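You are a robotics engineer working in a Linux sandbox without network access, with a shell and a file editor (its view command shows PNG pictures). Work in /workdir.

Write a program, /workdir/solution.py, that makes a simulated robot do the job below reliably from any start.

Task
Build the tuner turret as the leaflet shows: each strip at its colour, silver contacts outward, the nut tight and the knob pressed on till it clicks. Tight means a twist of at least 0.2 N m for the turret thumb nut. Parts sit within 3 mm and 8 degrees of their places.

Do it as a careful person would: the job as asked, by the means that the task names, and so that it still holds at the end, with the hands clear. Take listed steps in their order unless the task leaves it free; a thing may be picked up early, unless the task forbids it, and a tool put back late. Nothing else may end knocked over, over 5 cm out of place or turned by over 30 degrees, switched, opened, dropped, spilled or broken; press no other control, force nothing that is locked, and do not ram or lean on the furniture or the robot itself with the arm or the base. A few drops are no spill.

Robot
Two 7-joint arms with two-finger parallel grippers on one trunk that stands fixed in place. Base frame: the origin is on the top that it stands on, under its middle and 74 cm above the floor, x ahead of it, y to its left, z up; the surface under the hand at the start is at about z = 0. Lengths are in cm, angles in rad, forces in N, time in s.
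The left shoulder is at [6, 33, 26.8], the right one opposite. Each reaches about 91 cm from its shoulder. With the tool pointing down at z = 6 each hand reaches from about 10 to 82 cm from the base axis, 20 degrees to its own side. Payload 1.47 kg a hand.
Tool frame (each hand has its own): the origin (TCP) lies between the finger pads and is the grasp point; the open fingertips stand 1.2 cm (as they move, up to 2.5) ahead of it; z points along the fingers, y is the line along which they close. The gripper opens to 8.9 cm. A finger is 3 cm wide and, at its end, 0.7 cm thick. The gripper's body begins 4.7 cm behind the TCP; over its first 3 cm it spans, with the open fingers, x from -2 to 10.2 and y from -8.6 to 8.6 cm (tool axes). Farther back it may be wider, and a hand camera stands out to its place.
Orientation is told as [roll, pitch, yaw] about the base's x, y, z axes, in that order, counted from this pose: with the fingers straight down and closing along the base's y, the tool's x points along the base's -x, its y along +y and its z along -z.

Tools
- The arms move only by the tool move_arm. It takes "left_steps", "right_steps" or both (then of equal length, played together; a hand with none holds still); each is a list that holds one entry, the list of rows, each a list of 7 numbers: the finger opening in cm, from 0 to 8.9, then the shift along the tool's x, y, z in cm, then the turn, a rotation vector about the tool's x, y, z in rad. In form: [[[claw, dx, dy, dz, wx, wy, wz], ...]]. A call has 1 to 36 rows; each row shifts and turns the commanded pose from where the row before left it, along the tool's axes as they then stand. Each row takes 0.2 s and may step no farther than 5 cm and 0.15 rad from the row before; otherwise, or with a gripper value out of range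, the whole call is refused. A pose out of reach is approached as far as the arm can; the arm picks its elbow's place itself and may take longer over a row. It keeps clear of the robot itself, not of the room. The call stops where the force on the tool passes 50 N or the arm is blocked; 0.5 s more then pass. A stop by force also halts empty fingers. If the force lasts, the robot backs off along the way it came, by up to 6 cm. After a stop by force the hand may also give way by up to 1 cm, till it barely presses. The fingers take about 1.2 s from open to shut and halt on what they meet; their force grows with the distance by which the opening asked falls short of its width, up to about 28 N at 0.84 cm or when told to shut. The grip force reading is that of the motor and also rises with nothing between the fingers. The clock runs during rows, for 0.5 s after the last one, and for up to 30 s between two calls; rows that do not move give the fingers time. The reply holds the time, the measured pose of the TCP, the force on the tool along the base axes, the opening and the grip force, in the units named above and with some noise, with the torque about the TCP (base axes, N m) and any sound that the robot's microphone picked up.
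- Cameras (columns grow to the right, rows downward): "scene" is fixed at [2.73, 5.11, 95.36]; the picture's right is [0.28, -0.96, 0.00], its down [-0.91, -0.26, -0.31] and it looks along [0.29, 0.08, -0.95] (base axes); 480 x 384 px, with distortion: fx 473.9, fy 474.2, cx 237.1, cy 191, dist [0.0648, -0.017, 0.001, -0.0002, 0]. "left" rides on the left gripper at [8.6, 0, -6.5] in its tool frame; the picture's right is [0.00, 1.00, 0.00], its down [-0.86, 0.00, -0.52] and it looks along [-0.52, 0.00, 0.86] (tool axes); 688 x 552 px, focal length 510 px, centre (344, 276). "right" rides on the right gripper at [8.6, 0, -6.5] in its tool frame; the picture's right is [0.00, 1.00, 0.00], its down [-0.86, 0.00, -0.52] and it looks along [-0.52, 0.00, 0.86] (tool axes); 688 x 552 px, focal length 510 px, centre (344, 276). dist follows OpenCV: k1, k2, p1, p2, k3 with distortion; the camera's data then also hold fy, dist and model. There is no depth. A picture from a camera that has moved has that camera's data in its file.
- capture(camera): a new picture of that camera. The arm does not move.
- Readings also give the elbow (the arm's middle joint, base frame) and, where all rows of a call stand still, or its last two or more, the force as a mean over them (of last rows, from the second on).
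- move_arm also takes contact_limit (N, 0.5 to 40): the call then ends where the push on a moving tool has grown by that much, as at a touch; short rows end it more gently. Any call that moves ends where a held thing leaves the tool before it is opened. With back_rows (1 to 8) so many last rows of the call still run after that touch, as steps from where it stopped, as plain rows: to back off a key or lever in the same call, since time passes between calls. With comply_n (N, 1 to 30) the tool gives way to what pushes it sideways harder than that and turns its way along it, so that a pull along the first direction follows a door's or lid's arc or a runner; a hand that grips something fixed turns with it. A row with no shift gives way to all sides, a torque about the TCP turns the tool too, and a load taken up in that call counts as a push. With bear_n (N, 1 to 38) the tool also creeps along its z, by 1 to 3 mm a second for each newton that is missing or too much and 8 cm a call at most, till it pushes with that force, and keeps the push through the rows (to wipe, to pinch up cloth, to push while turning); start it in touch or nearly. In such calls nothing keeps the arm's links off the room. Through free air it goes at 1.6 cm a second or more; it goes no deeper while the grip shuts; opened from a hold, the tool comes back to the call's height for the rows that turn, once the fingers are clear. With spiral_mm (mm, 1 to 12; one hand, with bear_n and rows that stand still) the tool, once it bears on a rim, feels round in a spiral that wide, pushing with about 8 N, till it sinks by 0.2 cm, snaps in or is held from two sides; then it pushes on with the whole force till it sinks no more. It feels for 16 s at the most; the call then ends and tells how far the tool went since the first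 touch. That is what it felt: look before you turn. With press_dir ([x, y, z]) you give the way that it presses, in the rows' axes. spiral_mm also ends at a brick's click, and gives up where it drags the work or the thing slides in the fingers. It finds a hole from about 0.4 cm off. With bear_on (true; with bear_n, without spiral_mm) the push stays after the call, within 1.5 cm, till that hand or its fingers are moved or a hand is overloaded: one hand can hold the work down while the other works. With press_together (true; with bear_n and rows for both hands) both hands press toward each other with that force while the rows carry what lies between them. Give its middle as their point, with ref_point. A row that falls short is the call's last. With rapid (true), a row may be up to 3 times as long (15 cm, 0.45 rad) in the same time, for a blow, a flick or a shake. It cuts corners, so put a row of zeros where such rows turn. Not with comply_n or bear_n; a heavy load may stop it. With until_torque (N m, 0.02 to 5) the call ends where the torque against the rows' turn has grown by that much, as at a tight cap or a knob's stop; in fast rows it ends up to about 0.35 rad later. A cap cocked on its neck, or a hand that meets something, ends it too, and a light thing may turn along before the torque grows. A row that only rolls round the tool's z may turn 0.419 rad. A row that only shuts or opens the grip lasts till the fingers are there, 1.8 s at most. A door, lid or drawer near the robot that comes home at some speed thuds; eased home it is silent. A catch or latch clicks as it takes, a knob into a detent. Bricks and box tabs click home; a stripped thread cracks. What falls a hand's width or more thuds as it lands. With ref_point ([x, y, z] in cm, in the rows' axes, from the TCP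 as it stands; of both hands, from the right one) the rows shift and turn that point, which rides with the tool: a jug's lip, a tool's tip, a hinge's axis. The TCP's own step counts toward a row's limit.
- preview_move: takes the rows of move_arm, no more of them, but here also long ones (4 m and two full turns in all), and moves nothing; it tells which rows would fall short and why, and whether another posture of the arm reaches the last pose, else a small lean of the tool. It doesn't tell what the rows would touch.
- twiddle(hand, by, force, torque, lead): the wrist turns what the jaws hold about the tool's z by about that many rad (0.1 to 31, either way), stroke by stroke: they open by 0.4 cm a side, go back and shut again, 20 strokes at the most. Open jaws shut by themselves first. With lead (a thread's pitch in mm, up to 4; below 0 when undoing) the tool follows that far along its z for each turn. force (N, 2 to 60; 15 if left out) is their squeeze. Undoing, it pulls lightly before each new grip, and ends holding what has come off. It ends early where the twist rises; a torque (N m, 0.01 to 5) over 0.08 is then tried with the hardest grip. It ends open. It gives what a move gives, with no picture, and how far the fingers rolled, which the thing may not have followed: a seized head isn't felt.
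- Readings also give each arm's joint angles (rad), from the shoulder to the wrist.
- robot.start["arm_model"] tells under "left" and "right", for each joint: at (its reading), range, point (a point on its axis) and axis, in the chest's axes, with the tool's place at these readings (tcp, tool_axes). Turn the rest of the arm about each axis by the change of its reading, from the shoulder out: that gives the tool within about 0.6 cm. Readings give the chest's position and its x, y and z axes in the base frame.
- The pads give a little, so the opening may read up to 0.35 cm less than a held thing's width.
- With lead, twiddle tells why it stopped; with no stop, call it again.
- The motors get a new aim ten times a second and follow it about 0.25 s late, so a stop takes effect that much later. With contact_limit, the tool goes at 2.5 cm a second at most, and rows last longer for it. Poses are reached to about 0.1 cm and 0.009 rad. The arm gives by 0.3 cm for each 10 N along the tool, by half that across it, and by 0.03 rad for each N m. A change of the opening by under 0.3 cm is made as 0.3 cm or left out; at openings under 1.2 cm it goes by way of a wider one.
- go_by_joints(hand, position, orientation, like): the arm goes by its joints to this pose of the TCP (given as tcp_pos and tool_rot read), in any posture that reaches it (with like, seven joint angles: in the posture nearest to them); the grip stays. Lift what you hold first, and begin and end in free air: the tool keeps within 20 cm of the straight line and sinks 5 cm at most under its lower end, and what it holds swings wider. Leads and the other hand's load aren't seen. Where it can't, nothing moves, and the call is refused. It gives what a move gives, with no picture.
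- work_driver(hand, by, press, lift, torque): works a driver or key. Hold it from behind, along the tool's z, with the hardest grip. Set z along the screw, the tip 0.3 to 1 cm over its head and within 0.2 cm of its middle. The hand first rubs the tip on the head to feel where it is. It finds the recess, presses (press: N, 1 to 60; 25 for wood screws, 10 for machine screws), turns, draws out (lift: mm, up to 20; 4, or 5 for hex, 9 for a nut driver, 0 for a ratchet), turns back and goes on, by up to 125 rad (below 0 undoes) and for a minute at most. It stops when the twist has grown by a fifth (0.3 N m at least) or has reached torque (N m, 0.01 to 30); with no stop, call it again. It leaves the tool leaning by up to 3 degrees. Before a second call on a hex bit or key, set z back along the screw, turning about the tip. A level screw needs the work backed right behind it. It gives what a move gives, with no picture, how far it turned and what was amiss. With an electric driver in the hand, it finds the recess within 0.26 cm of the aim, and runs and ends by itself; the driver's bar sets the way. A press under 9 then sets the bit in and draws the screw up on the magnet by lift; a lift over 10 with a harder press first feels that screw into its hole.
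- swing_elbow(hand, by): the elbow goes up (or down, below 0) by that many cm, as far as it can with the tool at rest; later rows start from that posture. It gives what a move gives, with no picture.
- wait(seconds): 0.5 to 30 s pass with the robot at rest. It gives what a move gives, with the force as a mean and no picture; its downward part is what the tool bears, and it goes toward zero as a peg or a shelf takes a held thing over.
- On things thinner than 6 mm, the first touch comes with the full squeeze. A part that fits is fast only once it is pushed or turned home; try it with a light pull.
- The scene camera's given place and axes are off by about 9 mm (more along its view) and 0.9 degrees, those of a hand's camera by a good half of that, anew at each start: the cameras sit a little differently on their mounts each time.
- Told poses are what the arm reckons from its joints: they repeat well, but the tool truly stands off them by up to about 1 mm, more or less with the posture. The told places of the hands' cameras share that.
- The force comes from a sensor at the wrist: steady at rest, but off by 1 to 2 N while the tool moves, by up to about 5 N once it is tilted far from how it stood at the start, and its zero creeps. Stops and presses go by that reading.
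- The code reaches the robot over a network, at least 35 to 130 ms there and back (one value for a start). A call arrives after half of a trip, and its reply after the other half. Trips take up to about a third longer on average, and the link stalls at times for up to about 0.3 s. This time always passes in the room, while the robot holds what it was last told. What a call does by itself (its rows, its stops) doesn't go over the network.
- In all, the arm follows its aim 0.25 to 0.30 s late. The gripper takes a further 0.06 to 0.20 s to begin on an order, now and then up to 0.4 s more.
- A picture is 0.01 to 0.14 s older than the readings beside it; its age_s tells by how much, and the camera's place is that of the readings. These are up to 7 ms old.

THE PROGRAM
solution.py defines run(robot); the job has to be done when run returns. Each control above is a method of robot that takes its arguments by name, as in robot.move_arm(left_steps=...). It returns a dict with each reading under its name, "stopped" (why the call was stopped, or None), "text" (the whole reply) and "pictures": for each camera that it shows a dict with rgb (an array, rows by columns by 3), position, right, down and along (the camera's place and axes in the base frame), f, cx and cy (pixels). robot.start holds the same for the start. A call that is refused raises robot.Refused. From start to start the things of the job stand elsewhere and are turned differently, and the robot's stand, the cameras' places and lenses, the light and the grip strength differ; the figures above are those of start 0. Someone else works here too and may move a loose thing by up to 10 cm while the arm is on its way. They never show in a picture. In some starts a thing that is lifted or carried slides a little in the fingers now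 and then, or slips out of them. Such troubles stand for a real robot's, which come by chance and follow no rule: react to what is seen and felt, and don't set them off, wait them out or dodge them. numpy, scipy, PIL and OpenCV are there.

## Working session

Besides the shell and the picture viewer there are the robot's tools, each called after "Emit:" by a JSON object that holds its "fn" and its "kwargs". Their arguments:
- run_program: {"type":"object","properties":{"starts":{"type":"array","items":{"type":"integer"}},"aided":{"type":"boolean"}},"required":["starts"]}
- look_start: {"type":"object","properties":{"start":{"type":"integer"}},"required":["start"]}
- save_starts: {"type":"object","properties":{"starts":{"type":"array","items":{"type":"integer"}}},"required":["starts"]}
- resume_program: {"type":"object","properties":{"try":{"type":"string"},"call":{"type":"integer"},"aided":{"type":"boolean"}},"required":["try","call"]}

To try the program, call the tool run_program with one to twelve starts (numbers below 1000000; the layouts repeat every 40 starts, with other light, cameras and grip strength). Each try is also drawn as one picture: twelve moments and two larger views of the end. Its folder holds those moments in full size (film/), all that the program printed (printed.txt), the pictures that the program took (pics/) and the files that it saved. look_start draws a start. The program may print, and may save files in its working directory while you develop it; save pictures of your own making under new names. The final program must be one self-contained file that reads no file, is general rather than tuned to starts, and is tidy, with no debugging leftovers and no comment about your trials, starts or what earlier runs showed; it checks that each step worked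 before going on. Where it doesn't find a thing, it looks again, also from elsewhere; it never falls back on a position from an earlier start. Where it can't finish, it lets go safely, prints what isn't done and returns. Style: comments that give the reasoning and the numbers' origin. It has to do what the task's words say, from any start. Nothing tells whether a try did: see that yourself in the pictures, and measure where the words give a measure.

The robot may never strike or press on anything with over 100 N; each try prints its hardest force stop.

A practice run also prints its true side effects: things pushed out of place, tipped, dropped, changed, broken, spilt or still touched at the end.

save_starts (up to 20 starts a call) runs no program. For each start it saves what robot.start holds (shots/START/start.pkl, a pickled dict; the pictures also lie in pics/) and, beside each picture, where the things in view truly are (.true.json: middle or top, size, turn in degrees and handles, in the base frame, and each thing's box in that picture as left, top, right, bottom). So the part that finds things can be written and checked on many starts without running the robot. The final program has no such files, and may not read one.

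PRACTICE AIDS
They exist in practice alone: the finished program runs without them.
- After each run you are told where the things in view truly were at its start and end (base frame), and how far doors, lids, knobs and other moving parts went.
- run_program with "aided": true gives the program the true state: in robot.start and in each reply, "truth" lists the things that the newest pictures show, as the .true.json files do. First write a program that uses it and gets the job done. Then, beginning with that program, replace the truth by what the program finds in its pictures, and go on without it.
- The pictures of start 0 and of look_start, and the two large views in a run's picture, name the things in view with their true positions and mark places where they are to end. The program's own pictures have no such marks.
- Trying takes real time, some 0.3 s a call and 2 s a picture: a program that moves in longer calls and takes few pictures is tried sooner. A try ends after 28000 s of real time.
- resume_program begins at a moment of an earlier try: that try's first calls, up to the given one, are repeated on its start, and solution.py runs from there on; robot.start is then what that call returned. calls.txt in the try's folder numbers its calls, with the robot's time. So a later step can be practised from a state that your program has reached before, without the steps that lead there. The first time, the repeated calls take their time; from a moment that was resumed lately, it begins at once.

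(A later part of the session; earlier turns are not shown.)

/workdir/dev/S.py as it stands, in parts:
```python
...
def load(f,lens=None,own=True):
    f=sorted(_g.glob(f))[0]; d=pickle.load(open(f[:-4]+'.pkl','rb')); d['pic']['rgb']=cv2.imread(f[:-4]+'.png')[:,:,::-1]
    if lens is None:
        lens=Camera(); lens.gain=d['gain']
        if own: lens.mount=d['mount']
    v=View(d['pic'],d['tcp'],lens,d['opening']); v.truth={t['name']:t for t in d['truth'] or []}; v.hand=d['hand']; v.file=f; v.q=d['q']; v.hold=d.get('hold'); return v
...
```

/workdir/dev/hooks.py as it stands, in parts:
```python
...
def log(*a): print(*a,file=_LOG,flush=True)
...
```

```bash
cd /workdir; cat > dev/pd.sh <<'EOF'
#!/bin/bash
for d in "$@"; do echo "## $d"; grep -h "^DROP\|^LIES\|^STRAY\|^stray [lr]\|^SETBACK\|^TROUBLE\|^FITTED [^ ]*\( [a-z]*\)\? [0-9]\|^LOST" $d/log.txt | grep -v "FITTED.*strip" | sed 's/  */ /g; s/\[ /\[/g; s/np.float64//g' | cut -c1-170; done
EOF
chmod +x dev/pd.sh; dev/pd.sh runs/039_start11[2-5]
```

```text
## runs/039_start112
DROP retaining plate tilt h 17.6 0 [13.41 7.99 20.99]
LIES ([15.2, 7.9, 0.7], 0) drum [27.02 8.02 3.14]
SETBACK the retaining plate slipped out of the fingers [13.41 7.99 20.99]
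STRAY retaining plate score 1.53 side 0 hole False [15.2 7.93 0.7 -0.35 0. ] err [0. 0.03 0. ] tilt 0 0
FITTED retaining plate 689.2
DROP detent star carry h 17.6 1.0 [27.02 8.01 17.99]
LIES ([27.0, 8.0, 11.7], 0) drum [27.02 8.02 3.14]
SETBACK the detent star slipped out of the fingers [27.02 8.01 17.99]
STRAY detent star score 1.36 side 0 hole False [49.83 2.75 12.64 5.79 1.48] err [22.83 -5.25 0.94] tilt 85 0
TROUBLE the fingers can't get at the detent star
DROP nylon collar tilt h 17.6 0 [13.35 8. 21.02]
LIES ([11.6, 7.5, 0.7], 90) drum [27.02 8.02 3.14]
SETBACK the nylon collar slipped out of the fingers [13.35 8. 21.02]
STRAY nylon collar score 1.97 side 0 hole False [11.66 7.43 0.8 3.92 1.57] err [0.06 -0.07 0.1 ] tilt 90 90
stray left lay 1.6 1.1 [12.28 8.04 2.69] [0. 1.05 0.78] [13.4 8. 0. ] 4.19
STRAY nylon collar score 2.12 side 0 hole False [12.82 7.79 0.5 0.21 0. ] err [0.02 -0.01 0. ] tilt 0 180
FITTED nylon collar 1147.5
DROP thumb nut tilt h 17.6 0 [13.4 7.96 21.02]
LIES ([8.4, 18.4, 0.7], 180) drum [27.02 8.02 3.14]
SETBACK the thumb nut slipped out of the fingers [13.4 7.96 21.02]
STRAY thumb nut score 2.28 side 0 hole False [8.43 18.36 0.65 -0.12 3.14] err [0.03 -0.04 -0.05] tilt 180 180
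stray right lay 2.56 0.9 [8.78 17.52 2.58] [0. 1.13 -1.17] [13.4 8. 0. ] 4.19
STRAY thumb nut score 2.22 side 0 hole False [13.97 9.09 0.65 0.05 0. ] err [-0.03 -0.01 -0.05] tilt 0 0
FITTED thumb nut 1465.2
DROP knob carry h 17.6 0.22 [18.04 -15.61 18.71]
LIES None drum [27.02 8.02 3.14]
SETBACK the knob slipped out of the fingers [18.04 -15.61 18.71]
STRAY knob score 2.44 side 0 hole False [18.08 -15.63 1. -0.15 0. ]
FITTED knob 1849.5
## runs/039_start113
DROP retaining plate spindle h 17.6 0 [21.96 32.99 17.99]
LIES ([22.0, 33.0, 10.4], 0) drum [21.99 32.98 3.15]
SETBACK the retaining plate slipped out of the fingers [21.96 32.99 17.99]
STRAY retaining plate score 1.56 side 0 hole True [22.08 32.92 10.4 0. 0. ] err [0.08 -0.08 -0. ] tilt 0 0
FITTED retaining plate 608.1
DROP detent star carry h 17.6 0.67 [22.52 27.77 18.05]
LIES ([29.3, 17.9, 0.6], 180) drum [21.99 32.98 3.15]
SETBACK the detent star slipped out of the fingers [22.52 27.77 18.05]
STRAY detent star score 1.43 side 0 hole False [29.34 17.87 0.6 0.22 3.14] err [0.04 -0.03 0. ] tilt 180 180
stray left lay 4.3 0.7 [29.03 16.89 2.55] [0. 1.13 -1.88] [33.4 -1. 0. ] 4.71
STRAY detent star score 1.79 side 0 hole False [33.53 1.47 0.6 -0.07 0. ] err [0.03 -0.03 0. ] tilt 0 0
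SETBACK the detent star isn't where it was 
SETBACK the detent star isn't where it was 
SETBACK the detent star isn't where it was 
SETBACK the detent star isn't where it was 
TROUBLE the detent star wasn't found
DROP nylon collar tilt h 17.6 0 [33.43 -0.98 21.04]
LIES ([21.9, 11.8, 0.5], 0) drum [21.99 32.98 3.15]
SETBACK the nylon collar slipped out of the fingers [33.43 -0.98 21.04]
STRAY nylon collar score 2.04 side 0 hole False [21.19 2.99 0.8 3.76 1.57] err [-0.01 -0.01 0.1 ] tilt 90 90
stray right lay 1.6 0.6 [21.19 2.99 2.75] [0. 0. -2.52] [33.4 -1. 0. ] 1.57
STRAY nylon collar score 1.88 side 0 hole False [33.27 -1.62 0.5 0.13 0. ] err [0.07 -0.22 -0.1 ] tilt 0 168
stray right lay 1.6 0.3 [33.17 -1.86 3. ] [0. -0.26 -1.96] [33.4 -1. 0. ] 0.0
STRAY nylon collar score 2.1 side 0 hole False [33.15 -1.16 0.5 0.42 0. ] err [0.05 -0.06 0. ] tilt 0 180
stray right lay 1.6 0.2 [33.09 -1.73 2.99] [0. 0.26 1.47] [33.4 -1. 0. ] 0.0
STRAY nylon collar score 2.05 side 0 hole False [33.47 -1.05 0.5 0.21 0. ] err [-0.03 -0.05 0. ] tilt 0 180
stray right lay 1.6 0.1 [33.2 -1.89 2.98] [0. -0.26 -1.88] [33.4 -1. 0. ] 1.57
STRAY nylon collar score 1.6 side 0 hole False [19.13 -0.91 0.8 3.9 1.57] err [-14.27 0.29 0.3 ] tilt 90 180
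stray right lay 1.6 0.6 [19.13 -0.91 2.75] [0. 0. -2.39] [33.4 -1. 0. ] 1.57
SETBACK stray the fingers met something over the nylon collar 
STRAY nylon collar score 1.5 side 0 hole False [16.91 -3.01 0.8 0.79 1.57] err [-16.49 -1.81 0.3 ] tilt 90 180
stray right lay 1.6 0.6 [16.91 -3.01 2.75] [0. 0. -2.35] [33.4 -1. 0. ] 1.57
SETBACK stray the fingers met something over the nylon collar 
STRAY nylon collar score 1.54 side 0 hole False [19.81 -1.64 0.8 3.6 1.57] err [-13.59 -0.44 0.3 ] tilt 90 180
stray right lay 1.6 0.6 [19.81 -1.64 2.75] [0. 0. 0.45] [33.4 -1. 0. ] 1.57
SETBACK stray the fingers met something over the nylon collar 
STRAY nylon collar score 2.1 side 0 hole False [33.43 -1.22 0.5 0.37 0. ] err [0.03 -0.02 0. ] tilt 0 180
stray right lay 1.6 0.1 [33.35 -1.79 2.99] [0. -0.26 -1.72] [33.4 -1. 0. ] 1.05
STRAY nylon collar score 2.05 side 0 hole False [33.46 -1.07 0.5 0.24 0. ] err [0.06 -0.07 0. ] tilt 0 180
stray right lay 1.6 0.1 [33.67 -1.94 2.98] [0. -0.26 -1.33] [33.4 -1. 0. ] 1.57
STRAY nylon collar score 2.08 side 0 hole False [33.47 -1.11 0.5 -0.13 0. ] err [0.07 -0.11 0. ] tilt 0 180
stray right lay 1.6 0.1 [33.81 -1.94 2.98] [-0. -0.26 -1.18] [33.4 -1. 0. ] 1.57
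TROUBLE the nylon collar can't be stood up
SETBACK the thumb nut isn't where it was 
DROP thumb nut carry h 17.6 0.54 [24.78 22.02 18.97]
LIES ([13.9, 14.6, 0.7], 0) drum [21.99 32.98 3.15]
SETBACK the thumb nut slipped out of the fingers [24.78 22.02 18.97]
STRAY thumb nut score 2.17 side 0 hole False [24.78 22.06 0.65 -0.11 0. ] err [-0.02 -0.04 -0.05] tilt 0 0
FITTED thumb nut 2114.3
DROP knob rise h 16.5 0 [27.32 9.48 16.55]
LIES ([27.3, 9.6, 1.0], 0) drum [21.99 32.98 3.15]
SETBACK the knob slipped out of the fingers [27.32 9.48 16.55]
STRAY knob score 2.48 side 0 hole False [27.32 9.54 1. 0.18 0. ] err [0.02 -0.06 0. ] tilt 0 0
FITTED knob 2471.2
## runs/039_start114
DROP retaining plate carry h 17.6 0.78 [28.42 3.25 17.94]
LIES ([16.3, -7.8, 0.7], 180) drum [27.06 8.03 3.14]
SETBACK the retaining plate slipped out of the fingers [28.42 3.25 17.94]
STRAY retaining plate score 2.14 side 0 hole False [16.29 -7.78 0.7 -0.3 3.14] err [-0.01 0.02 0. ] tilt 180 180
stray right lay 6.0 0.5 [17.24 -7.57 2.41] [-0. 1.13 0.22] [34.6 -4.4 0. ] 2.09
STRAY retaining plate score 1.83 side 0 hole False [37.05 -6.81 0.7 -0.16 0. ] err [0.05 -0.01 0. ] tilt 0 0
stray right lay 2.2 0.0 [37.05 -6.81 2.88] [0. 0. 2.45] [34.6 -4.4 0. ] 0.0
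STRAY retaining plate score 1.92 side 0 hole False [34.69 -4.39 0.7 0. 0. ] err [0.09 0.01 0. ] tilt 0 0
FITTED retaining plate 813.5
DROP detent star tilt h 17.6 0 [34.56 -4.4 20.96]
LIES ([34.6, -3.3, 0.6], 180) drum [27.06 8.03 3.14]
SETBACK the detent star slipped out of the fingers [34.56 -4.4 20.96]
STRAY detent star score 1.42 side 0 hole False [34.73 -3.27 0.6 1.14 3.14] err [0.13 0.03 0. ] tilt 180 180
stray right lay 4.3 0.0 [34.98 -2.74 3.01] [-0. -0.59 -2.01] [34.6 -4.4 0. ] 5.24
STRAY detent star score 1.69 side 0 hole False [35.41 -6.45 0.6 0.12 0. ] err [0.11 0.05 0. ] tilt 0 0
SETBACK the detent star isn't where it was 
TROUBLE the detent star wasn't found
SETBACK the nylon collar isn't where it was 
DROP nylon collar tilt h 17.6 0 [34.64 -4.4 21.06]
LIES ([43.8, 12.9, 0.5], 180) drum [27.06 8.03 3.14]
SETBACK the nylon collar slipped out of the fingers [34.64 -4.4 21.06]
STRAY nylon collar score 1.97 side 0 hole False [43.81 12.94 0.5 0.43 3.14] err [0.01 0.04 0. ] tilt 180 180
stray left lay 1.6 0.7 [43.07 13.46 2.76] [0. 0. -0.61] [34.6 -4.4 0. ] 0.0
SETBACK stray the fingers met something over the nylon collar 
STRAY nylon collar score 1.34 side 0 hole False [49.37 27.37 0.8 -0.27 1.57] err [5.57 14.47 0.3 ] tilt 90 180
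TROUBLE the fingers can't get at the nylon collar
SETBACK the thumb nut isn't where it was 
LOST in move_arm 1356.8 stopped in row 5 (right hand): the held thing left the tool; the commanded pose is now the measured one []
SETBACK the thumb nut slipped out of the fingers [12.14 3.79 13.67]
STRAY thumb nut score 2.18 side 0 hole False [9.65 7.88 0.65 -0.51 3.14] err [0.05 0.08 -0.05] tilt 180 180
stray right lay 2.56 0.6 [10.09 8.67 2.58] [0. 1.13 1.07] [34.6 -4.4 0. ] 0.0
STRAY thumb nut score 2.15 side 0 hole False [42.05 -8.77 0.65 -0.15 3.14] err [0.05 0.03 -0.05] tilt 180 180
stray right lay 2.56 1.4 [42.06 -8.69 3.06] [-0. -0.59 1.42] [34.6 -4.4 0. ] 5.24
STRAY thumb nut score 1.49 side 0 hole False [34.71 -3.97 3.48 2.41 1.68] err [0.01 0.03 -0.12] tilt 96 95
stray right lay 2.56 2.1 [34.93 -4.17 5.11] [0. -0.26 2.41] [34.6 -4.4 0. ] 0.0
SETBACK stray the fingers met something over the thumb nut 
STRAY thumb nut score 1.31 side 0 hole False [35.18 -3.98 4.54 2.39 1.68] err [0.48 0.02 0.94] tilt 96 95
stray right lay 2.56 2.4 [34.89 -4.79 5.95] [-0.54 -0.23 2.58] [34.6 -4.4 0. ] 0.0
SETBACK stray the fingers met something over the thumb nut 
STRAY thumb nut score 1.36 side 0 hole False [32.28 -1.36 1.28 4.81 1.57] err [-2.42 2.64 -2.32] tilt 90 95
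stray right lay 2.56 0.6 [32.41 -2.76 2.89] [-0. 0.96 -1.48] [34.6 -4.4 0. ] 0.0
SETBACK stray the fingers met something over the thumb nut 
STRAY thumb nut score 1.33 side 0 hole False [30.08 1.34 8.76 3.2 1.6 ] err [-4.62 5.34 5.16] tilt 91 95
stray right lay 2.56 0.6 [29.04 0.56 9.97] [0.61 -0.51 -0.25] [34.6 -4.4 0. ] 5.24
SETBACK stray the fingers met something over the thumb nut 
STRAY thumb nut score 1.68 side 0 hole False [11.33 -9.92 1.28 2.99 1.57] err [-23.27 -5.82 -2.32] tilt 90 95
stray right lay 2.56 1.3 [10.11 -9.74 3.01] [0. 0.26 2.99] [34.6 -4.4 0. ] 0.0
SETBACK stray the fingers missed the thumb nut 
STRAY thumb nut score 1.57 side 0 hole False [11.77 -10.03 2.18 3.06 1.39] err [-22.83 -5.93 -1.42] tilt 80 95
stray right lay 2.56 1.6 [10.73 -9.95 3.91] [0. 0. -0.08] [34.6 -4.4 0. ] 5.76
SETBACK stray the fingers missed the thumb nut 
STRAY thumb nut score 1.32 side 0 hole False [30.55 -27.7 1.28 1.06 1.57] err [-4.05 -23.6 -2.32] tilt 90 95
stray right lay 2.56 1.0 [31.24 -26.48 2.89] [-0. 0.96 1.06] [34.6 -4.4 0. ] 0.0
SETBACK stray the fingers missed the thumb nut 
STRAY thumb nut score 1.46 side 0 hole False [31.62 -25.85 0.65 0.8 0. ] err [-2.98 -21.75 -2.95] tilt 0 95
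SETBACK the thumb nut isn't where it was 
SETBACK the thumb nut isn't where it was 
SETBACK the thumb nut isn't where it was 
SETBACK the thumb nut isn't where it was 
SETBACK the thumb nut isn't where it was 
SETBACK the thumb nut isn't where it was 
TROUBLE the thumb nut isn't where it was
SETBACK the knob isn't where it was 
SETBACK the knob isn't where it was 
SETBACK the knob isn't where it was 
SETBACK the knob isn't where it was 
SETBACK the knob isn't where it was 
SETBACK the knob isn't where it was 
SETBACK the knob isn't where it was 
SETBACK the knob isn't where it was 
TROUBLE the knob isn't where it was
## runs/039_start115
LOST in move_arm 296.0 stopped in row 1 (left hand): the held thing left the tool; the commanded pose is now the measured one []
SETBACK the blue strip slipped out of the fingers [12.87 42.6 3.1 ]
STRAY blue strip score 1.75 side 0 hole True [13.02 42.52 3.9 3.2 0. ] err [0.02 -0.08 0. ] tilt 0 0
DROP retaining plate carry h 17.6 0.56 [34.39 44.11 17.75]
LIES ([34.4, 44.1, 0.7], 0) drum [27.04 27.99 3.15]
SETBACK the retaining plate slipped out of the fingers [34.39 44.11 17.75]
STRAY retaining plate score 1.68 side 0 hole False [34.48 43.9 0.7 -0.17 0. ] err [0.08 -0.2 0. ] tilt 0 0
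FITTED retaining plate 781.1
DROP detent star rise h 9.8 0 [40.48 33.74 9.8 ]
LIES ([40.6, 33.8, 0.6], 0) drum [27.04 27.99 3.15]
SETBACK the detent star slipped out of the fingers [40.48 33.74 9.8 ]
STRAY detent star score 1.72 side 0 hole False [40.49 33.79 0.6 0.13 0. ] err [-0.11 -0.01 0. ] tilt 0 0
FITTED detent star 891.2
DROP nylon collar rise h 15.5 0 [19.37 16.13 15.48]
LIES ([19.7, 16.0, 0.5], 0) drum [27.04 27.99 3.15]
SETBACK the nylon collar slipped out of the fingers [19.37 16.13 15.48]
STRAY nylon collar score 2.02 side 0 hole False [19.74 16.04 0.5 -0.08 0. ] err [0.04 0.04 0. ] tilt 0 0
FITTED nylon collar 1044.3
DROP thumb nut rise h 15.1 0 [18.33 7.86 15.12]
LIES ([18.3, 8.0, 0.7], 0) drum [27.04 27.99 3.15]
SETBACK the thumb nut slipped out of the fingers [18.33 7.86 15.12]
STRAY thumb nut score 2.03 side 0 hole False [18.3 8.12 0.65 0.38 0. ] err [0. 0.12 -0.05] tilt 0 0
FITTED thumb nut 1169.6
DROP knob spindle h 17.6 0 [27.12 28.05 17.97]
LIES ([31.5, 16.0, 1.0], 0) drum [27.04 27.99 3.15]
SETBACK the knob slipped out of the fingers [27.12 28.05 17.97]
STRAY knob score 2.26 side 0 hole True [26.93 28.02 15.95 0. 0. ] err [-0.07 0.02 0.05] tilt 0 0
FITTED knob 1465.9
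```

```bash
cd /workdir && dev/pd.sh runs/039_start11[6-9]; grep -n "stopped" runs/039_start114/log.txt | grep -v "contact_limit\|twiddle\|until" | cut -c1-330 | head -20
```

```text
## runs/039_start116
DROP retaining plate tilt h 17.6 0 [27.42 -5.59 20.97]
LIES ([27.1, -6.3, 0.7], 0) drum [27.02 7.97 3.13]
SETBACK the retaining plate slipped out of the fingers [27.42 -5.59 20.97]
STRAY retaining plate score 1.93 side 0 hole False [27.04 -6.37 0.7 0.27 0. ] err [-0.06 -0.07 0. ] tilt 0 0
FITTED retaining plate 681.4
DROP detent star rise h 14.6 0 [41.83 -8.76 14.56]
LIES ([41.9, -8.9, 0.6], 0) drum [27.02 7.97 3.13]
SETBACK the detent star slipped out of the fingers [41.83 -8.76 14.56]
STRAY detent star score 1.69 side 0 hole False [41.97 -8.94 0.6 -0.02 0. ] err [0.07 -0.04 0. ] tilt 0 0
FITTED detent star 812.6
DROP nylon collar rise h 16.3 0 [32.77 -9.9 16.38]
LIES ([31.9, -13.6, 0.7], 90) drum [27.02 7.97 3.13]
SETBACK the nylon collar slipped out of the fingers [32.77 -9.9 16.38]
STRAY nylon collar score 2.1 side 0 hole False [31.91 -13.66 0.8 1.49 1.57] err [0.01 -0.06 0.1 ] tilt 90 90
stray left lay 1.6 0.7 [31.98 -12.85 3.08] [0. -0.59 -1.65] [27.4 -5.6 0. ] 5.76
STRAY nylon collar score 2.04 side 0 hole False [27.36 -5.54 0.5 -0.07 0. ] err [-0.04 -0.04 0. ] tilt 0 0
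SETBACK the fingers missed the nylon collar 
FITTED nylon collar 1086.6
DROP thumb nut carry h 17.6 0.25 [15.73 -5.06 18.33]
LIES ([8.4, -21.0, 0.7], 180) drum [27.02 7.97 3.13]
SETBACK the thumb nut slipped out of the fingers [15.73 -5.06 18.33]
STRAY thumb nut score 2.3 side 0 hole False [8.38 -21.09 0.65 -0.32 3.14] err [-0.02 -0.09 -0.05] tilt 180 180
stray right lay 2.56 0.8 [9.27 -20.9 2.58] [-0. 1.13 0.21] [27.4 -5.6 0. ] 1.57
STRAY thumb nut score 2.29 side 0 hole False [27.6 -7.28 0.65 -0.1 0. ] err [-0. -0.08 -0.05] tilt 0 0
FITTED thumb nut 1451.1
DROP knob carry h 17.6 0.28 [26.14 -9.34 18.45]
LIES None drum [27.02 7.97 3.13]
SETBACK the knob slipped out of the fingers [26.14 -9.34 18.45]
STRAY knob score 2.41 side 0 hole False [26.99 -8.27 1. -0.11 0. ]
FITTED knob 1819.4
## runs/039_start117
SETBACK the fingers missed the retaining plate 
DROP retaining plate spindle h 17.6 0 [22. 33.01 18. ]
LIES ([22.0, 33.0, 10.4], 0) drum [22.02 33.02 3.14]
SETBACK the retaining plate slipped out of the fingers [22. 33.01 18. ]
STRAY retaining plate score 1.57 side 0 hole True [22.03 32.97 10.4 0. 0. ] err [0.03 -0.03 -0. ] tilt 0 0
FITTED retaining plate 627.8
DROP detent star tilt h 17.6 0 [30.02 5.39 21.01]
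LIES ([25.1, 4.3, 0.6], 180) drum [22.02 33.02 3.14]
SETBACK the detent star slipped out of the fingers [30.02 5.39 21.01]
STRAY detent star score 1.76 side 0 hole False [25.04 4.21 0.6 -0.2 3.14] err [-0.06 -0.09 0. ] tilt 180 180
stray right lay 4.3 0.7 [25.24 5.21 2.55] [-0. 1.13 1.37] [30. 5.4 0. ] 0.0
STRAY detent star score 1.81 side 0 hole False [27.6 5.66 0.6 0.01 0. ] err [0. 0.06 0. ] tilt 0 0
FITTED detent star 920.6
DROP nylon collar spindle h 17.6 0 [21.97 33.05 18.03]
LIES ([22.0, 33.0, 12.8], 0) drum [22.02 33.02 3.14]
SETBACK the nylon collar slipped out of the fingers [21.97 33.05 18.03]
STRAY nylon collar score 2.01 side 0 hole True [21.98 33.02 12.7 0. 0. ] err [-0.02 0.02 -0.1 ] tilt 0 0
FITTED nylon collar 1028.5
DROP thumb nut spindle h 17.6 0 [21.97 33.03 17.93]
LIES ([22.0, 33.0, 14.7], 0) drum [22.02 33.02 3.14]
SETBACK the thumb nut slipped out of the fingers [21.97 33.03 17.93]
STRAY thumb nut score 2.3 side 0 hole True [21.98 32.99 14.65 0. 0. ] err [-0.02 -0.01 -0.05] tilt 0 0
FITTED thumb nut 1132.9
DROP knob carry h 17.6 0.54 [31.46 17.3 17.57]
LIES ([32.0, 14.6, 1.0], 0) drum [22.02 33.02 3.14]
SETBACK the knob slipped out of the fingers [31.46 17.3 17.57]
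STRAY knob score 2.31 side 0 hole False [32.05 14.58 1. -0.16 0. ] err [0.05 -0.02 0. ] tilt 0 0
FITTED knob 1520.0
## runs/039_start118
DROP retaining plate tilt h 17.6 0 [33.39 -1.19 20.97]
LIES ([33.6, -1.5, 0.7], 0) drum [22.06 23.02 3.15]
SETBACK the retaining plate slipped out of the fingers [33.39 -1.19 20.97]
STRAY retaining plate score 2.0 side 0 hole False [33.8 -1.53 0.7 0.08 0. ] err [0.2 -0.03 0. ] tilt 0 0
FITTED retaining plate 672.6
DROP detent star carry h 17.6 0.41 [31.19 27.19 18.29]
LIES ([30.9, 26.6, 1.3], 20) drum [22.06 23.02 3.15]
SETBACK the detent star slipped out of the fingers [31.19 27.19 18.29]
STRAY detent star score 1.55 side 0 hole False [30.77 26.49 0.6 0.26 0. ] err [-0.13 -0.11 -0.7 ] tilt 0 20
stray left lay 2.0 0.4 [31.06 26.57 2.9 ] [0. 0. -2.88] [33.4 -1.2 0. ] 0.0
STRAY detent star score 1.73 side 0 hole False [33.26 -1.26 0.6 -0.03 0. ] err [0.06 0.04 0. ] tilt 0 0
FITTED detent star 965.8
DROP nylon collar spindle h 17.6 0 [22.13 23. 18.05]
LIES ([22.0, 23.0, 12.8], 0) drum [22.06 23.02 3.15]
SETBACK the nylon collar slipped out of the fingers [22.13 23. 18.05]
STRAY nylon collar score 2.04 side 0 hole True [22.03 22.95 12.7 0. 0. ] err [0.03 -0.05 -0.1 ] tilt 0 0
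FITTED nylon collar 1031.9
DROP thumb nut tilt h 17.6 0 [33.4 -1.18 20.98]
LIES ([30.8, 1.0, 0.7], 180) drum [22.06 23.02 3.15]
SETBACK the thumb nut slipped out of the fingers [33.4 -1.18 20.98]
STRAY thumb nut score 2.17 side 0 hole False [30.82 1.02 0.65 -0.2 3.14] err [0.02 0.02 -0.05] tilt 180 180
stray left lay 2.56 0.6 [31.11 0.17 2.58] [0. 1.13 -1.25] [33.4 -1.2 0. ] 0.0
STRAY thumb nut score 1.74 side 0 hole False [33.77 0.34 1.28 0.04 1.57] err [0.07 0.04 -0.02] tilt 90 90
stray left lay 2.56 0.6 [34.07 0.35 3. ] [-0. 0.26 0.04] [33.4 -1.2 0. ] 0.0
STRAY thumb nut score 2.15 side 0 hole False [32.56 -1.26 0.65 -0.08 0. ] err [-0.04 -0.06 -0.05] tilt 0 0
FITTED thumb nut 1369.8
DROP knob spindle h 17.6 0 [22.04 23.06 17.99]
LIES ([-1.0, 11.0, 1.0], 0) drum [22.06 23.02 3.15]
SETBACK the knob slipped out of the fingers [22.04 23.06 17.99]
STRAY knob score 2.26 side 0 hole True [21.97 23.01 15.95 0. 0. ] err [22.97 12.01 14.95] tilt 0 0
FITTED knob 1694.6
## runs/039_start119
DROP retaining plate tilt h 17.6 0 [21.36 -5.62 21.03]
LIES ([10.8, -18.6, 0.7], 180) drum [22.05 8.04 3.14]
SETBACK the retaining plate slipped out of the fingers [21.36 -5.62 21.03]
STRAY retaining plate score 2.09 side 0 hole False [10.79 -18.68 0.7 -0.11 3.14] err [-0.01 -0.08 0. ] tilt 180 180
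stray right lay 6.0 0.9 [11.37 -17.9 2.41] [-0. 1.13 0.93] [21.4 -5.6 0. ] 2.09
STRAY retaining plate score 2.01 side 0 hole False [22.2 -8.82 0.7 -0.21 0. ] err [0. 0.08 0. ] tilt 0 0
FITTED retaining plate 794.1
DROP detent star rise h 13.1 0 [29.65 -5.1 13.12]
LIES ([29.9, -5.3, 0.6], 0) drum [22.05 8.04 3.14]
SETBACK the detent star slipped out of the fingers [29.65 -5.1 13.12]
STRAY detent star score 1.83 side 0 hole False [29.91 -5.3 0.6 -0.35 0. ] err [0.01 -0. 0. ] tilt 0 0
FITTED detent star 908.8
DROP nylon collar spindle h 17.6 0 [21.93 8.1 18. ]
LIES ([22.0, 7.9, 12.8], 0) drum [22.05 8.04 3.14]
SETBACK the nylon collar slipped out of the fingers [21.93 8.1 18. ]
STRAY nylon collar score 2.06 side 0 hole True [22.07 8. 12.7 0. 0. ] err [0.07 0.1 -0.1 ] tilt 0 0
FITTED nylon collar 981.1
DROP thumb nut carry h 17.6 0.41 [16.98 12.76 17.78]
LIES ([16.9, 13.0, 2.1], 0) drum [22.05 8.04 3.14]
SETBACK the thumb nut slipped out of the fingers [16.98 12.76 17.78]
STRAY thumb nut score 1.89 side 0 hole False [16.95 12.99 2.05 0.31 0. ] err [0.05 -0.01 -0.05] tilt 0 0
stray right lay 2.56 0.1 [16.95 12.99 4.15] [0. 0. -0.74] [21.4 -5.6 0. ] 0.0
STRAY thumb nut score 2.35 side 0 hole False [21.41 -5.6 0.65 0.02 0. ] err [0.01 0. -0.05] tilt 0 0
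FITTED thumb nut 1228.5
SETBACK the knob isn't where it was 
SETBACK the knob isn't where it was 
SETBACK the knob isn't where it was 
SETBACK the knob isn't where it was 
SETBACK the knob isn't where it was 
SETBACK the knob isn't where it was 
SETBACK the knob isn't where it was 
TROUBLE the knob wasn't found
1157:LOST in move_arm 1356.8 stopped in row 5 (right hand): the held thing left the tool; the commanded pose is now the measured one []
1243:  move_arm right t=1469.3 p=[32.87, -4.04, 13.75] F=[-3.8, -3.1, 4.5] o=2.55  ['stopped in row 5 (right hand): the force on the tool passed its limit at 55 N (the readings are from after the stop); the commanded pose is now the measured one']
1246:  move_arm right t=1475.8 p=[32.61, -4.2, 13.71] F=[-1.1, 1.5, 1.7] o=2.55 {'bear_n': 4, 'spiral_mm': 3} ['the right tool went since the first touch: [-0.28, -0.16, -0.04]', 'stopped in row 3 (right hand): it sank and bears again, or is held from two sides; the commanded pose is now the measured one']
```

View /workdir/runs/039_start114/film.png

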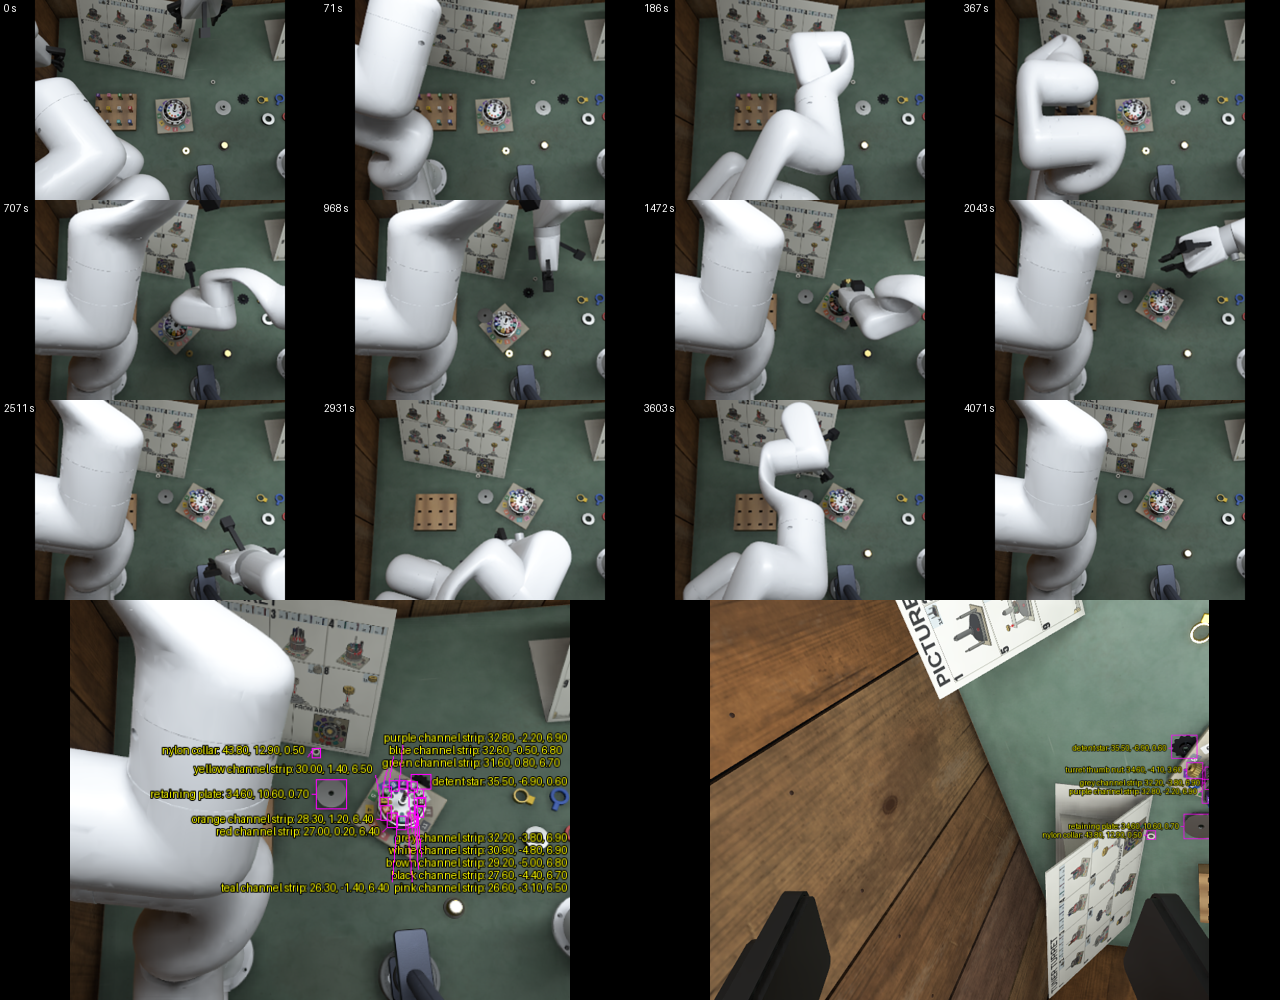

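```bash
cd /workdir && cat > /tmp/t.py <<'EOF'
import pickle,glob,sys,os
last=None
for f in sorted(glob.glob(sys.argv[1]+'/v*.pkl'),key=lambda f:int(os.path.basename(f)[1:].split('_')[0])):
    d=pickle.load(open(f,'rb'))
    for t in d['truth'] or []:
        if sys.argv[2] in t['name']:
            k=(t['centre'],t['yaw'],t['tilt'])
            if last is None or max(abs(a-b) for a,b in zip(k[0],last[0]))>0.25: print(os.path.basename(f),t['name'],k)
            last=k
EOF
python /tmp/t.py runs/039_start114 "red ch"; python /tmp/t.py runs/039_start114 "plate"; awk '/^DROP retaining/{f=1} f' runs/039_start114/log.txt | grep -v "^picture\|^stray tries\|^SEEK" | head -70 | cut -c1-220
```

```text
v001_right_survey.pkl red channel strip ([29.4, 24.0, 3.9], -94.0, 0)
v018_right_red.pkl red channel strip ([23.7, 8.0, 21.3], -90.0, 0)
v019_right_red.pkl red channel strip ([23.7, 8.0, 6.2], -90.0, 0)
v067_right_dropplate.pkl red channel strip ([19.5, 7.6, 6.8], -83.0, 18)
v068_right_dropplate.pkl red channel strip ([19.0, 5.8, 6.2], -49.0, 0)
v073_right_dropplate.pkl red channel strip ([18.7, 5.5, 6.4], -49.0, 4)
v075_right_dropplate.pkl red channel strip ([19.4, 2.7, 6.2], -53.0, 0)
v094_right_dropstar.pkl red channel strip ([26.1, -1.7, 6.4], -140.0, 6)
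v137_right_nut.pkl red channel strip ([22.9, -4.6, 7.7], -121.0, 11)
v138_right_nut.pkl red channel strip ([28.5, 2.0, 7.8], -129.0, 18)
v139_right_nut.pkl red channel strip ([26.8, 0.3, 6.4], -128.0, 5)
v001_right_survey.pkl retaining plate ([28.8, -11.3, 0.7], -168.0, 0)
v055_right_dropplate.pkl retaining plate ([16.3, -7.8, 0.7], -158.0, 180)
v062_right_dropplate.pkl retaining plate ([37.0, -6.8, 0.7], 171.0, 0)
v068_right_dropplate.pkl retaining plate ([34.6, -4.4, 0.7], 29.0, 0)
v077_right_dropplate.pkl retaining plate ([27.0, 8.0, 18.8], 89.0, 0)
v078_right_star.pkl retaining plate ([27.0, 11.4, 0.8], 141.0, 173)
v094_right_dropstar.pkl retaining plate ([34.6, 10.6, 0.7], 180.0, 180)
DROP retaining plate carry h 17.6 0.78 [28.42  3.25 17.94]
LIES ([16.3, -7.8, 0.7], 180) drum [27.06  8.03  3.14]
SETBACK the retaining plate slipped out of the fingers [28.42  3.25 17.94]
  move_arm right t=552.4 p=[28.47, 3.22, 20.89] F=[-0.2, 0.6, 0.0] o=8.87  
travel right 0.0 0.4 [-0.09 -0.56  0.85  2.09  0.35  1.59  2.73]
leg right off 0.01 [27.7  -0.88 27.16] 3.2
leg right off 0.01 [24.42 -3.67 31.18] 0.7
travel right 0.0 0.2 [-0.14 -0.42  0.87  2.05  0.18  1.4   1.7 ]
leg right off 0.01 [25.47 -4.05 31.46] 0.4
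leg right off 0.0 [27.98 -4.68 31.74] 0.3
leg right off 0.01 [32.42 -3.67 31.18] -0.2
travel right 0.0 0.4 [ 0.01 -0.05  0.99  1.87  0.05  1.16 -0.06]
leg right off 0.03 [32.84  0.48 29.66] 0.1
leg right off 0.05 [32.88  2.34 29.83] -0.1
leg right off 0.05 [32.54  8.94 30.9 ] -0.9
leg right off 0.05 [32.42 10.18 31.18] -0.9
travel right 1.6 2.2 [-0.01 -0.02  0.27  2.38  0.43  1.56  2.53]
leg right off 0.1 [34.31 -1.28 23.2 ] 4.6
leg right off 0.19 [ 31.53 -10.86  18.08] -40.7
leg right off 0.28 [ 26.25 -16.91  15.91] -68.9
travel right 1.6 2.2 [ 0.26  0.61  0.72  1.67 -0.15  1.86  2.49]
leg right off 0.03 [ 27.85 -11.23  16.91] -59.1
leg right off 0.05 [29.27 -3.68 15.91] -68.6
travel right 1.8 2.7 [ 0.69  0.78  0.93  1.55 -0.33  1.96 -1.74]
leg right off 0.01 [27.25  6.98 19.37] -29.5
leg right off 0.03 [23.45  7.57 18.56] -20.5
leg right off 0.01 [19.77  7.84 17.86] -35.2
leg right off 0.01 [16.23  7.83 17.25] -56.9
leg right off 0.01 [13.28  5.55 15.91] -69.0
STRAY retaining plate score 2.14 side 0 hole False [16.29 -7.78  0.7  -0.3   3.14] err [-0.01  0.02  0.  ] tilt 180 180
  move_arm right t=603.6 p=[13.24, 5.56, 15.94] F=[0.2, 0.6, 0.3] o=1.68  
travel right 0.5 1.1 [ 0.27  0.2   0.47  2.14  0.43  1.84 -2.7 ]
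leg right off 0.02 [15.92 -3.03 18.1 ] -20.5
leg right off 0.01 [17.24 -7.57 20.41] 3.5
stray right lay 6.0 0.5 [17.24 -7.57  2.41] [-0.    1.13  0.22] [34.6 -4.4  0. ] 2.09
  move_arm right t=607.6 p=[17.25, -7.57, 10.45] F=[0.6, 1.5, 0.0] o=6.99  
  move_arm right t=611.6 p=[17.22, -7.6, 2.46] F=[0.1, 1.4, -0.2] o=6.99 {'contact_limit': 6} 
  move_arm right t=613.5 p=[17.22, -7.58, 2.48] F=[0.3, 1.4, 0.0] o=5.92  
  move_arm right t=614.5 p=[17.24, -7.58, 4.39] F=[0.2, 1.1, -1.5] o=5.92  
SLID retaining plate 614.5 move_arm [-3.99 -0.01 -3.34] dtilt 66 [16.3, -7.8, 2.6] open 5.92
  move_arm right t=616.5 p=[17.14, -7.66, 24.89] F=[0.5, 1.1, -1.4] o=5.92  
travel right 0.0 1.2 [ 0.03 -0.15  0.26  2.31  0.89  1.36  0.95]
SLID retaining plate 618.6 go_by_joints [-4.02  0.03 -3.29] dtilt 44 [18.4, -4.5, 22.6] open 5.92
leg right off 0.05 [19.38 -3.68 24.25] 4.5
SLID retaining plate 620.4 go_by_joints [-4.03 -0.04 -3.29] dtilt 39 [21.3, -1.0, 23.4] open 5.92
leg right off 0.08 [22.97 -0.26 24.45] 4.6
SLID retaining plate 622.2 go_by_joints [-4.03  0.   -3.37] dtilt 45 [25.7, 2.5, 25.0] open 5.92
leg right off 0.09 [27.62  2.14 25.46] 5.2
SLID retaining plate 623.9 go_by_joints [-4.05  0.05 -3.29] dtilt 66 [34.5, -4.3, 23.9] open 5.92
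leg right off 0.02 [35.58 -6.1  24.04] 4.6
  move_arm right t=625.5 p=[35.62, -6.12, 9.56] F=[-0.2, 1.0, -0.5] o=5.92  
  move_arm right t=628.7 p=[35.56, -6.1, 5.77] F=[-0.1, 1.1, -0.7] o=5.92 {'contact_limit': 5} 
  move_arm right t=629.7 p=[35.57, -6.09, 5.77] F=[-0.3, 1.0, 0.0] o=7.05  
  move_arm right t=630.7 p=[35.58, -6.12, 7.74] F=[-0.2, 1.2, -0.2] o=7.05  
  move_arm right t=632.3 p=[35.58, -6.1, 22.66] F=[-0.3, 1.1, -0.1] o=7.05  
  move_arm right t=633.6 p=[35.58, -6.09, 22.63] F=[-0.2, 1.0, -0.2] o=8.87  
travel right 0.0 0.5 [ 0.11 -0.47  0.51  2.16  0.15  1.52  2.64]
leg right off 0.03 [31.59 -7.88 25.93] 4.4
leg right off 0.02 [ 30.6  -11.32  31.18] 4.5
travel right 0.0 0.2 [ 0.11 -0.33  0.48  2.1   0.01  1.34  1.61]
leg right off 0.01 [ 34.62 -11.33  31.21] 4.5
leg right off 0.0 [ 38.6  -11.32  31.18] 4.4
travel right 0.0 0.4 [ 0.15 -0.13  0.62  1.95  0.12  1.16 -0.31]
leg right off 0.01 [39.09 -4.44 31.01] 4.0
leg right off 0.03 [38.6   2.52 31.18] 1.8
travel right 1.7 2.4 [-0.13  0.22  0.13  2.1   0.57  1.5   2.73]
leg right off 0.04 [41.14 -4.08 26.03] 2.9
leg right off 0.05 [ 41.97 -10.08  21.75] 4.5
leg right off 0.04 [ 41.72 -15.29  18.39] -42.1
leg right off 0.02 [ 41.01 -19.74  15.91] -68.9
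```

```bash
cd /workdir && cat src/c_room.py; grep -n "def look_pose" -A14 src/d_view.py
```

```text
# ---------------------------------------------------------------------------------------------
# The room and the ways through it. The robot keeps clear of itself but not of the room, and its
# left elbow works a hand's width from a wall, so every posture and every way is checked here.
# ---------------------------------------------------------------------------------------------

MAST_BALLS = np.array(_balls(0, ((0, 0, 0), (0, 0, 2), 5.2), ((0, 0, 7), (0, 0, 7), 4.0),
                             ((-9, 0, 11), (3.5, 0, 11), 3.0), ((-1, 0, 14), (-16, 0, 72), 2.6),
                             ((-12, 0, 80), (-12, 0, 80), 10.0)))[:, 1:]
TRAVEL_FLOOR = 17.5         # between places all of the hand stays above the 16.2 cm spindle
# The back wall stands 66 cm or more ahead, and no work lies farther than 50 cm; nor any to the
# right of the right arm's elbow.
FARTHEST, RIGHTMOST = 61.0, -80.0
JOINT_WEIGHT = np.array([1.0, 1.0, 0.8, 0.8, 0.5, 0.5, 0.3])
# Under way the robot's elbow strays up to 0.1 rad from the plan; the first counts of Space.margins allow for that.
UNDER_WAY = (2.5, 1.5, 0.0, 0.0, 1.0, 1.5, 1.5)
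ROLLS = np.arange(-2.95, 2.95, 0.0125)


class Solid:
    """An upright box with rounded corners, from which the arms keep `gap` cm away.

    `lean` tips it backward by that much for each cm up."""

    def __init__(self, place, top, radius=0.0, half=(0.0, 0.0), yaw=0.0, lean=0.0, gap=0.3):
        self.place, self.top, self.radius, self.gap = at_height(place, 0), top, radius, gap
        self.half, self.axes, self.lean = np.array(half), turn(2, yaw), lean

    def distance(self, points):
        local = (points - self.place) @ self.axes
        local[..., 0] -= self.lean * local[..., 2]
        outside = np.abs(local[..., :2]) - self.half
        aside = norm(np.maximum(outside, 0)) + np.minimum(outside.max(-1), 0) - self.radius
        aside /= np.hypot(1, self.lean)
        above = local[..., 2] - self.top
        return np.where((aside > 0) & (above > 0), np.hypot(aside, above), np.maximum(aside, above))


def column_balls(hand):
    """The column that an arm stands on, its foot and the sockets at its back."""
    x, y, _ = SHOULDER[hand]
    return np.array(_balls(0, ((x, y, 3), (x, y, 11), 5.2), ((x, y, -3), (x, y, -3), 7.5),
                           ((x - 7, y, 4), (x - 7, y, 7), 3.5)))[:, 1:]


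def ball_gaps(centres, radii, others):
    """The least gap of each of n sets of balls to the fixed balls `others` (rows x, y, z, radius)."""
    square = (centres ** 2).sum(-1)[..., None] + (others[:, :3] ** 2).sum(-1) - 2 * centres @ others[:, :3].T
    return (np.sqrt(np.maximum(square, 0)) - radii[:, None] - others[:, 3]).min((1, 2))


class Space:
    """What one arm has to keep clear of while the other stands still."""

    def __init__(self, hand, tool_balls, other_balls, wall, solids):
        self.hand, self.tool_balls, self.wall, self.solids = hand, tool_balls, wall, solids
        self.other, self.column = other_balls, column_balls(hand)
        link = np.r_[ARM_BALLS[:, 0], np.full(len(tool_balls), 6)]
        self.pairs = np.nonzero((link[None] - link[:, None] >= 3) | ((link[:, None] == 4) & (link[None] == 6)))
        # The robot refuses to bring its wrist within about 3 cm of its own upper arm, and its hand within 2.
        self.pair_gaps = np.where(link[self.pairs[0]] < 3, np.where(link[self.pairs[1]] < 6, 3.5, 2.2), 1.0)

    def margins(self, q, low=False):
        """For n postures, what there is to spare on each count; below 0 means too close, 3 is ample.

        `low` is for the straight moves down to the work, where the fingers go between things."""
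        q = np.atleast_2d(q)
        centres, radii, link = arm_balls(self.hand, q, self.tool_balls)
        i, j = self.pairs
        outer = link >= 3
        bulky = outer & np.r_[np.ones(len(ARM_BALLS), bool), self.tool_balls[:, 2] < -3] if low else outer
        lowest = (centres[..., 2] - radii)[:, bulky].min(1)
        # The robot itself lifts an elbow that is less than about 16 cm over its shoulder.
        origins = link_frames(self.hand, q)[0] - SHOULDER[self.hand]
        elbow, line = origins[:, 3], origins[:, 4] / norm(origins[:, 4])[:, None]
        along = (elbow * line).sum(1)
        highest = along * line[:, 2] + np.sqrt(np.maximum(0, (norm(elbow) ** 2 - along ** 2) * (1 - line[:, 2] ** 2)))
        to_wall = self.wall - centres[..., 1] - radii
        counts = [to_wall[:, link < 5].min(1) - 3.0, to_wall[:, link >= 5].min(1) - 1.5,
                  (np.minimum(FARTHEST - centres[..., 0], centres[..., 1] - RIGHTMOST) - radii).min(1),
                  (norm(centres[:, i] - centres[:, j]) - radii[i] - radii[j] - self.pair_gaps).min(1),
                  ball_gaps(centres[:, outer], radii[outer], np.vstack([self.column, MAST_BALLS])) - 1.0,
                  ball_gaps(centres[:, ~outer], radii[~outer], MAST_BALLS) - 2.0,
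                  ball_gaps(centres, radii, self.other) - 2.5,
                  10 * (lowest - (1.0 if low else TRAVEL_FLOOR)),
                  15 * (np.minimum(q - JOINT_LOW, JOINT_HIGH - q).min(1) - 0.12),
                  15 * (2.6 - np.abs(q[:, 0] + q[:, 2])),       # the forearm never swings round behind the robot
                  elbow[:, 2] - np.minimum(16.0, highest - 2.0)]
        counts += [4 * ((s.distance(centres[:, bulky]) - radii[bulky]).min(1) - s.gap) for s in self.solids]
        return np.stack(counts, 1)

    def options(self, poses, roll=0.0):
        """Postures for the first of these tool poses from which the hand can go straight on to the
        others and there turn its last joint by `roll`, with the least margin that each meets."""
        q = postures(self.hand, *poses[0], ROLLS)
        q = q[link_frames(self.hand, q)[0][:, 3, 2] > 28] if len(q) else q
        if not len(q):
            return q, np.zeros(0)
        q = q[np.unique(np.round(q / 0.2), axis=0, return_index=True)[1]]
        spare = self.margins(q, low=poses[0][0][2] < TRAVEL_FLOOR).min(1)
        q, spare = q[spare > -1], spare[spare > -1]
        now = q
        for place, R in poses[1:]:
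            after = postures(self.hand, place, R, ROLLS)
            if not len(after) or not len(q):
                return q[:0], spare[:0]
            # In move_arm the joints change as little as they can.
            change = norm(after[None] - now[:, None])
            now = after[change.argmin(1)]
            spare = np.minimum(spare, np.minimum(self.margins(now, low=True).min(1), 10 * (1.0 - change.min(1))))
        for angle in np.arange(roll, 0, -0.4) if len(q) else ():
            spare = np.minimum(spare, self.margins(now + angle * np.eye(7)[6], low=True).min(1))
        return q, spare

    def route(self, start, goal):
        """Postures that lead from start to goal by straight, clear lines of the joints, or None."""
        ends = self.margins([start, goal])
        wanted = np.r_[UNDER_WAY, np.zeros(ends.shape[1] - len(UNDER_WAY))]

        def reach(a, b):
            """The last clear posture on the line from a to b."""
            q = np.linspace(a, b, int(np.abs((b - a) * JOINT_WEIGHT).max() / 0.04) + 2)
            # From a tight end the room has to grow, by 2 cm for each rad.
            grown = ends + 2.0 * np.sign(wanted) * norm((q[:, None] - [start, goal]) * JOINT_WEIGHT)[..., None]
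            clear = (self.margins(q) >= np.minimum(grown.min(1), wanted) - 0.15).all(1)
            return b if clear.all() else q[max(0, clear.argmin() - 2)]

        if reach(start, goal) is goal:
            return [start, goal]
        rng = np.random.default_rng(int(1000 * abs(start.sum())))
        trees = [[[start]], [[goal]]]           # two random trees; each node is its way from the root

        def grow(tree, aim):
            way = min(tree, key=lambda w: norm((w[-1] - aim) * JOINT_WEIGHT))
            end = reach(way[-1], aim)
            if end is aim or norm(end - way[-1]) > 0.1:
                tree.append(way + [end])
                return tree[-1]
            return way

        for attempt in range(800):
            aim = start + (goal - start) * rng.uniform() + rng.normal(size=7) * min(1.5, 0.3 + attempt / 60)
            near, far = trees[attempt % 2], trees[1 - attempt % 2]
            first = grow(near, np.clip(aim, JOINT_LOW, JOINT_HIGH))
            second = grow(far, first[-1])
            if second[-1] is first[-1]:
                break
        else:
            return None
        way = first + second[-2::-1]
        way = way[::-1] if attempt % 2 else way
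        for _ in range(40):                     # cut corners
            if len(way) < 3:
                break
            i, j = np.sort(rng.choice(len(way) - 1, 2, replace=False))
            a, b = (way[k] + (way[k + 1] - way[k]) * rng.choice([0, rng.uniform(), 1]) for k in (i, j))
            if norm(b - a) > 0.05 and reach(a, b) is b:
                way = way[:i + 1] + [a, b] + way[j + 1:]
                way = [q for k, q in enumerate(way) if k == 0 or norm(q - way[k - 1]) > 1e-9]
        short = [way[0]]
        while short[-1] is not way[-1]:         # and drop the stops that aren't needed
            k = next(k for k, q in enumerate(way) if q is short[-1])
            short.append(next((q for q in way[:k + 1:-1] if reach(short[-1], q) is q), way[k + 1]))
        return short
197:def look_pose(target, distance, yaw, slant=0.0, spin=0.0):
198-    """The tool pose in which the camera looks at `target`, `slant` off the vertical toward `yaw`.
199-
200-    `spin` turns the hand about the line of sight."""
201-    R = tool_axes(yaw, CAMERA_TILT - slant) @ rotation(spin * CAMERA_AXES[:, 2])
202-    return target - R @ (distance * CAMERA_AXES[:, 2] + CAMERA_PLACE), R
203-
204-
205-def find_wall(view):
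206-    """The y at which the green bench meets the brown wall on its left, or None."""
207-    red, green = view.image[..., 0], view.image[..., 1]
208-    bench = cv2.erode((green > 1.06 * red).astype(np.uint8), np.ones((5, 5), np.uint8)) > 0
209-    wood = cv2.blur((red > 1.2 * green).astype(np.float32), (15, 1)) > 0.9
210-    rows, columns = np.nonzero(bench[:, :-16] & ~bench[:, 1:-15] & wood[:, 16:])
211-    y = view.points(np.c_[columns + 2.5, rows], 0.0)[:, 1]
```

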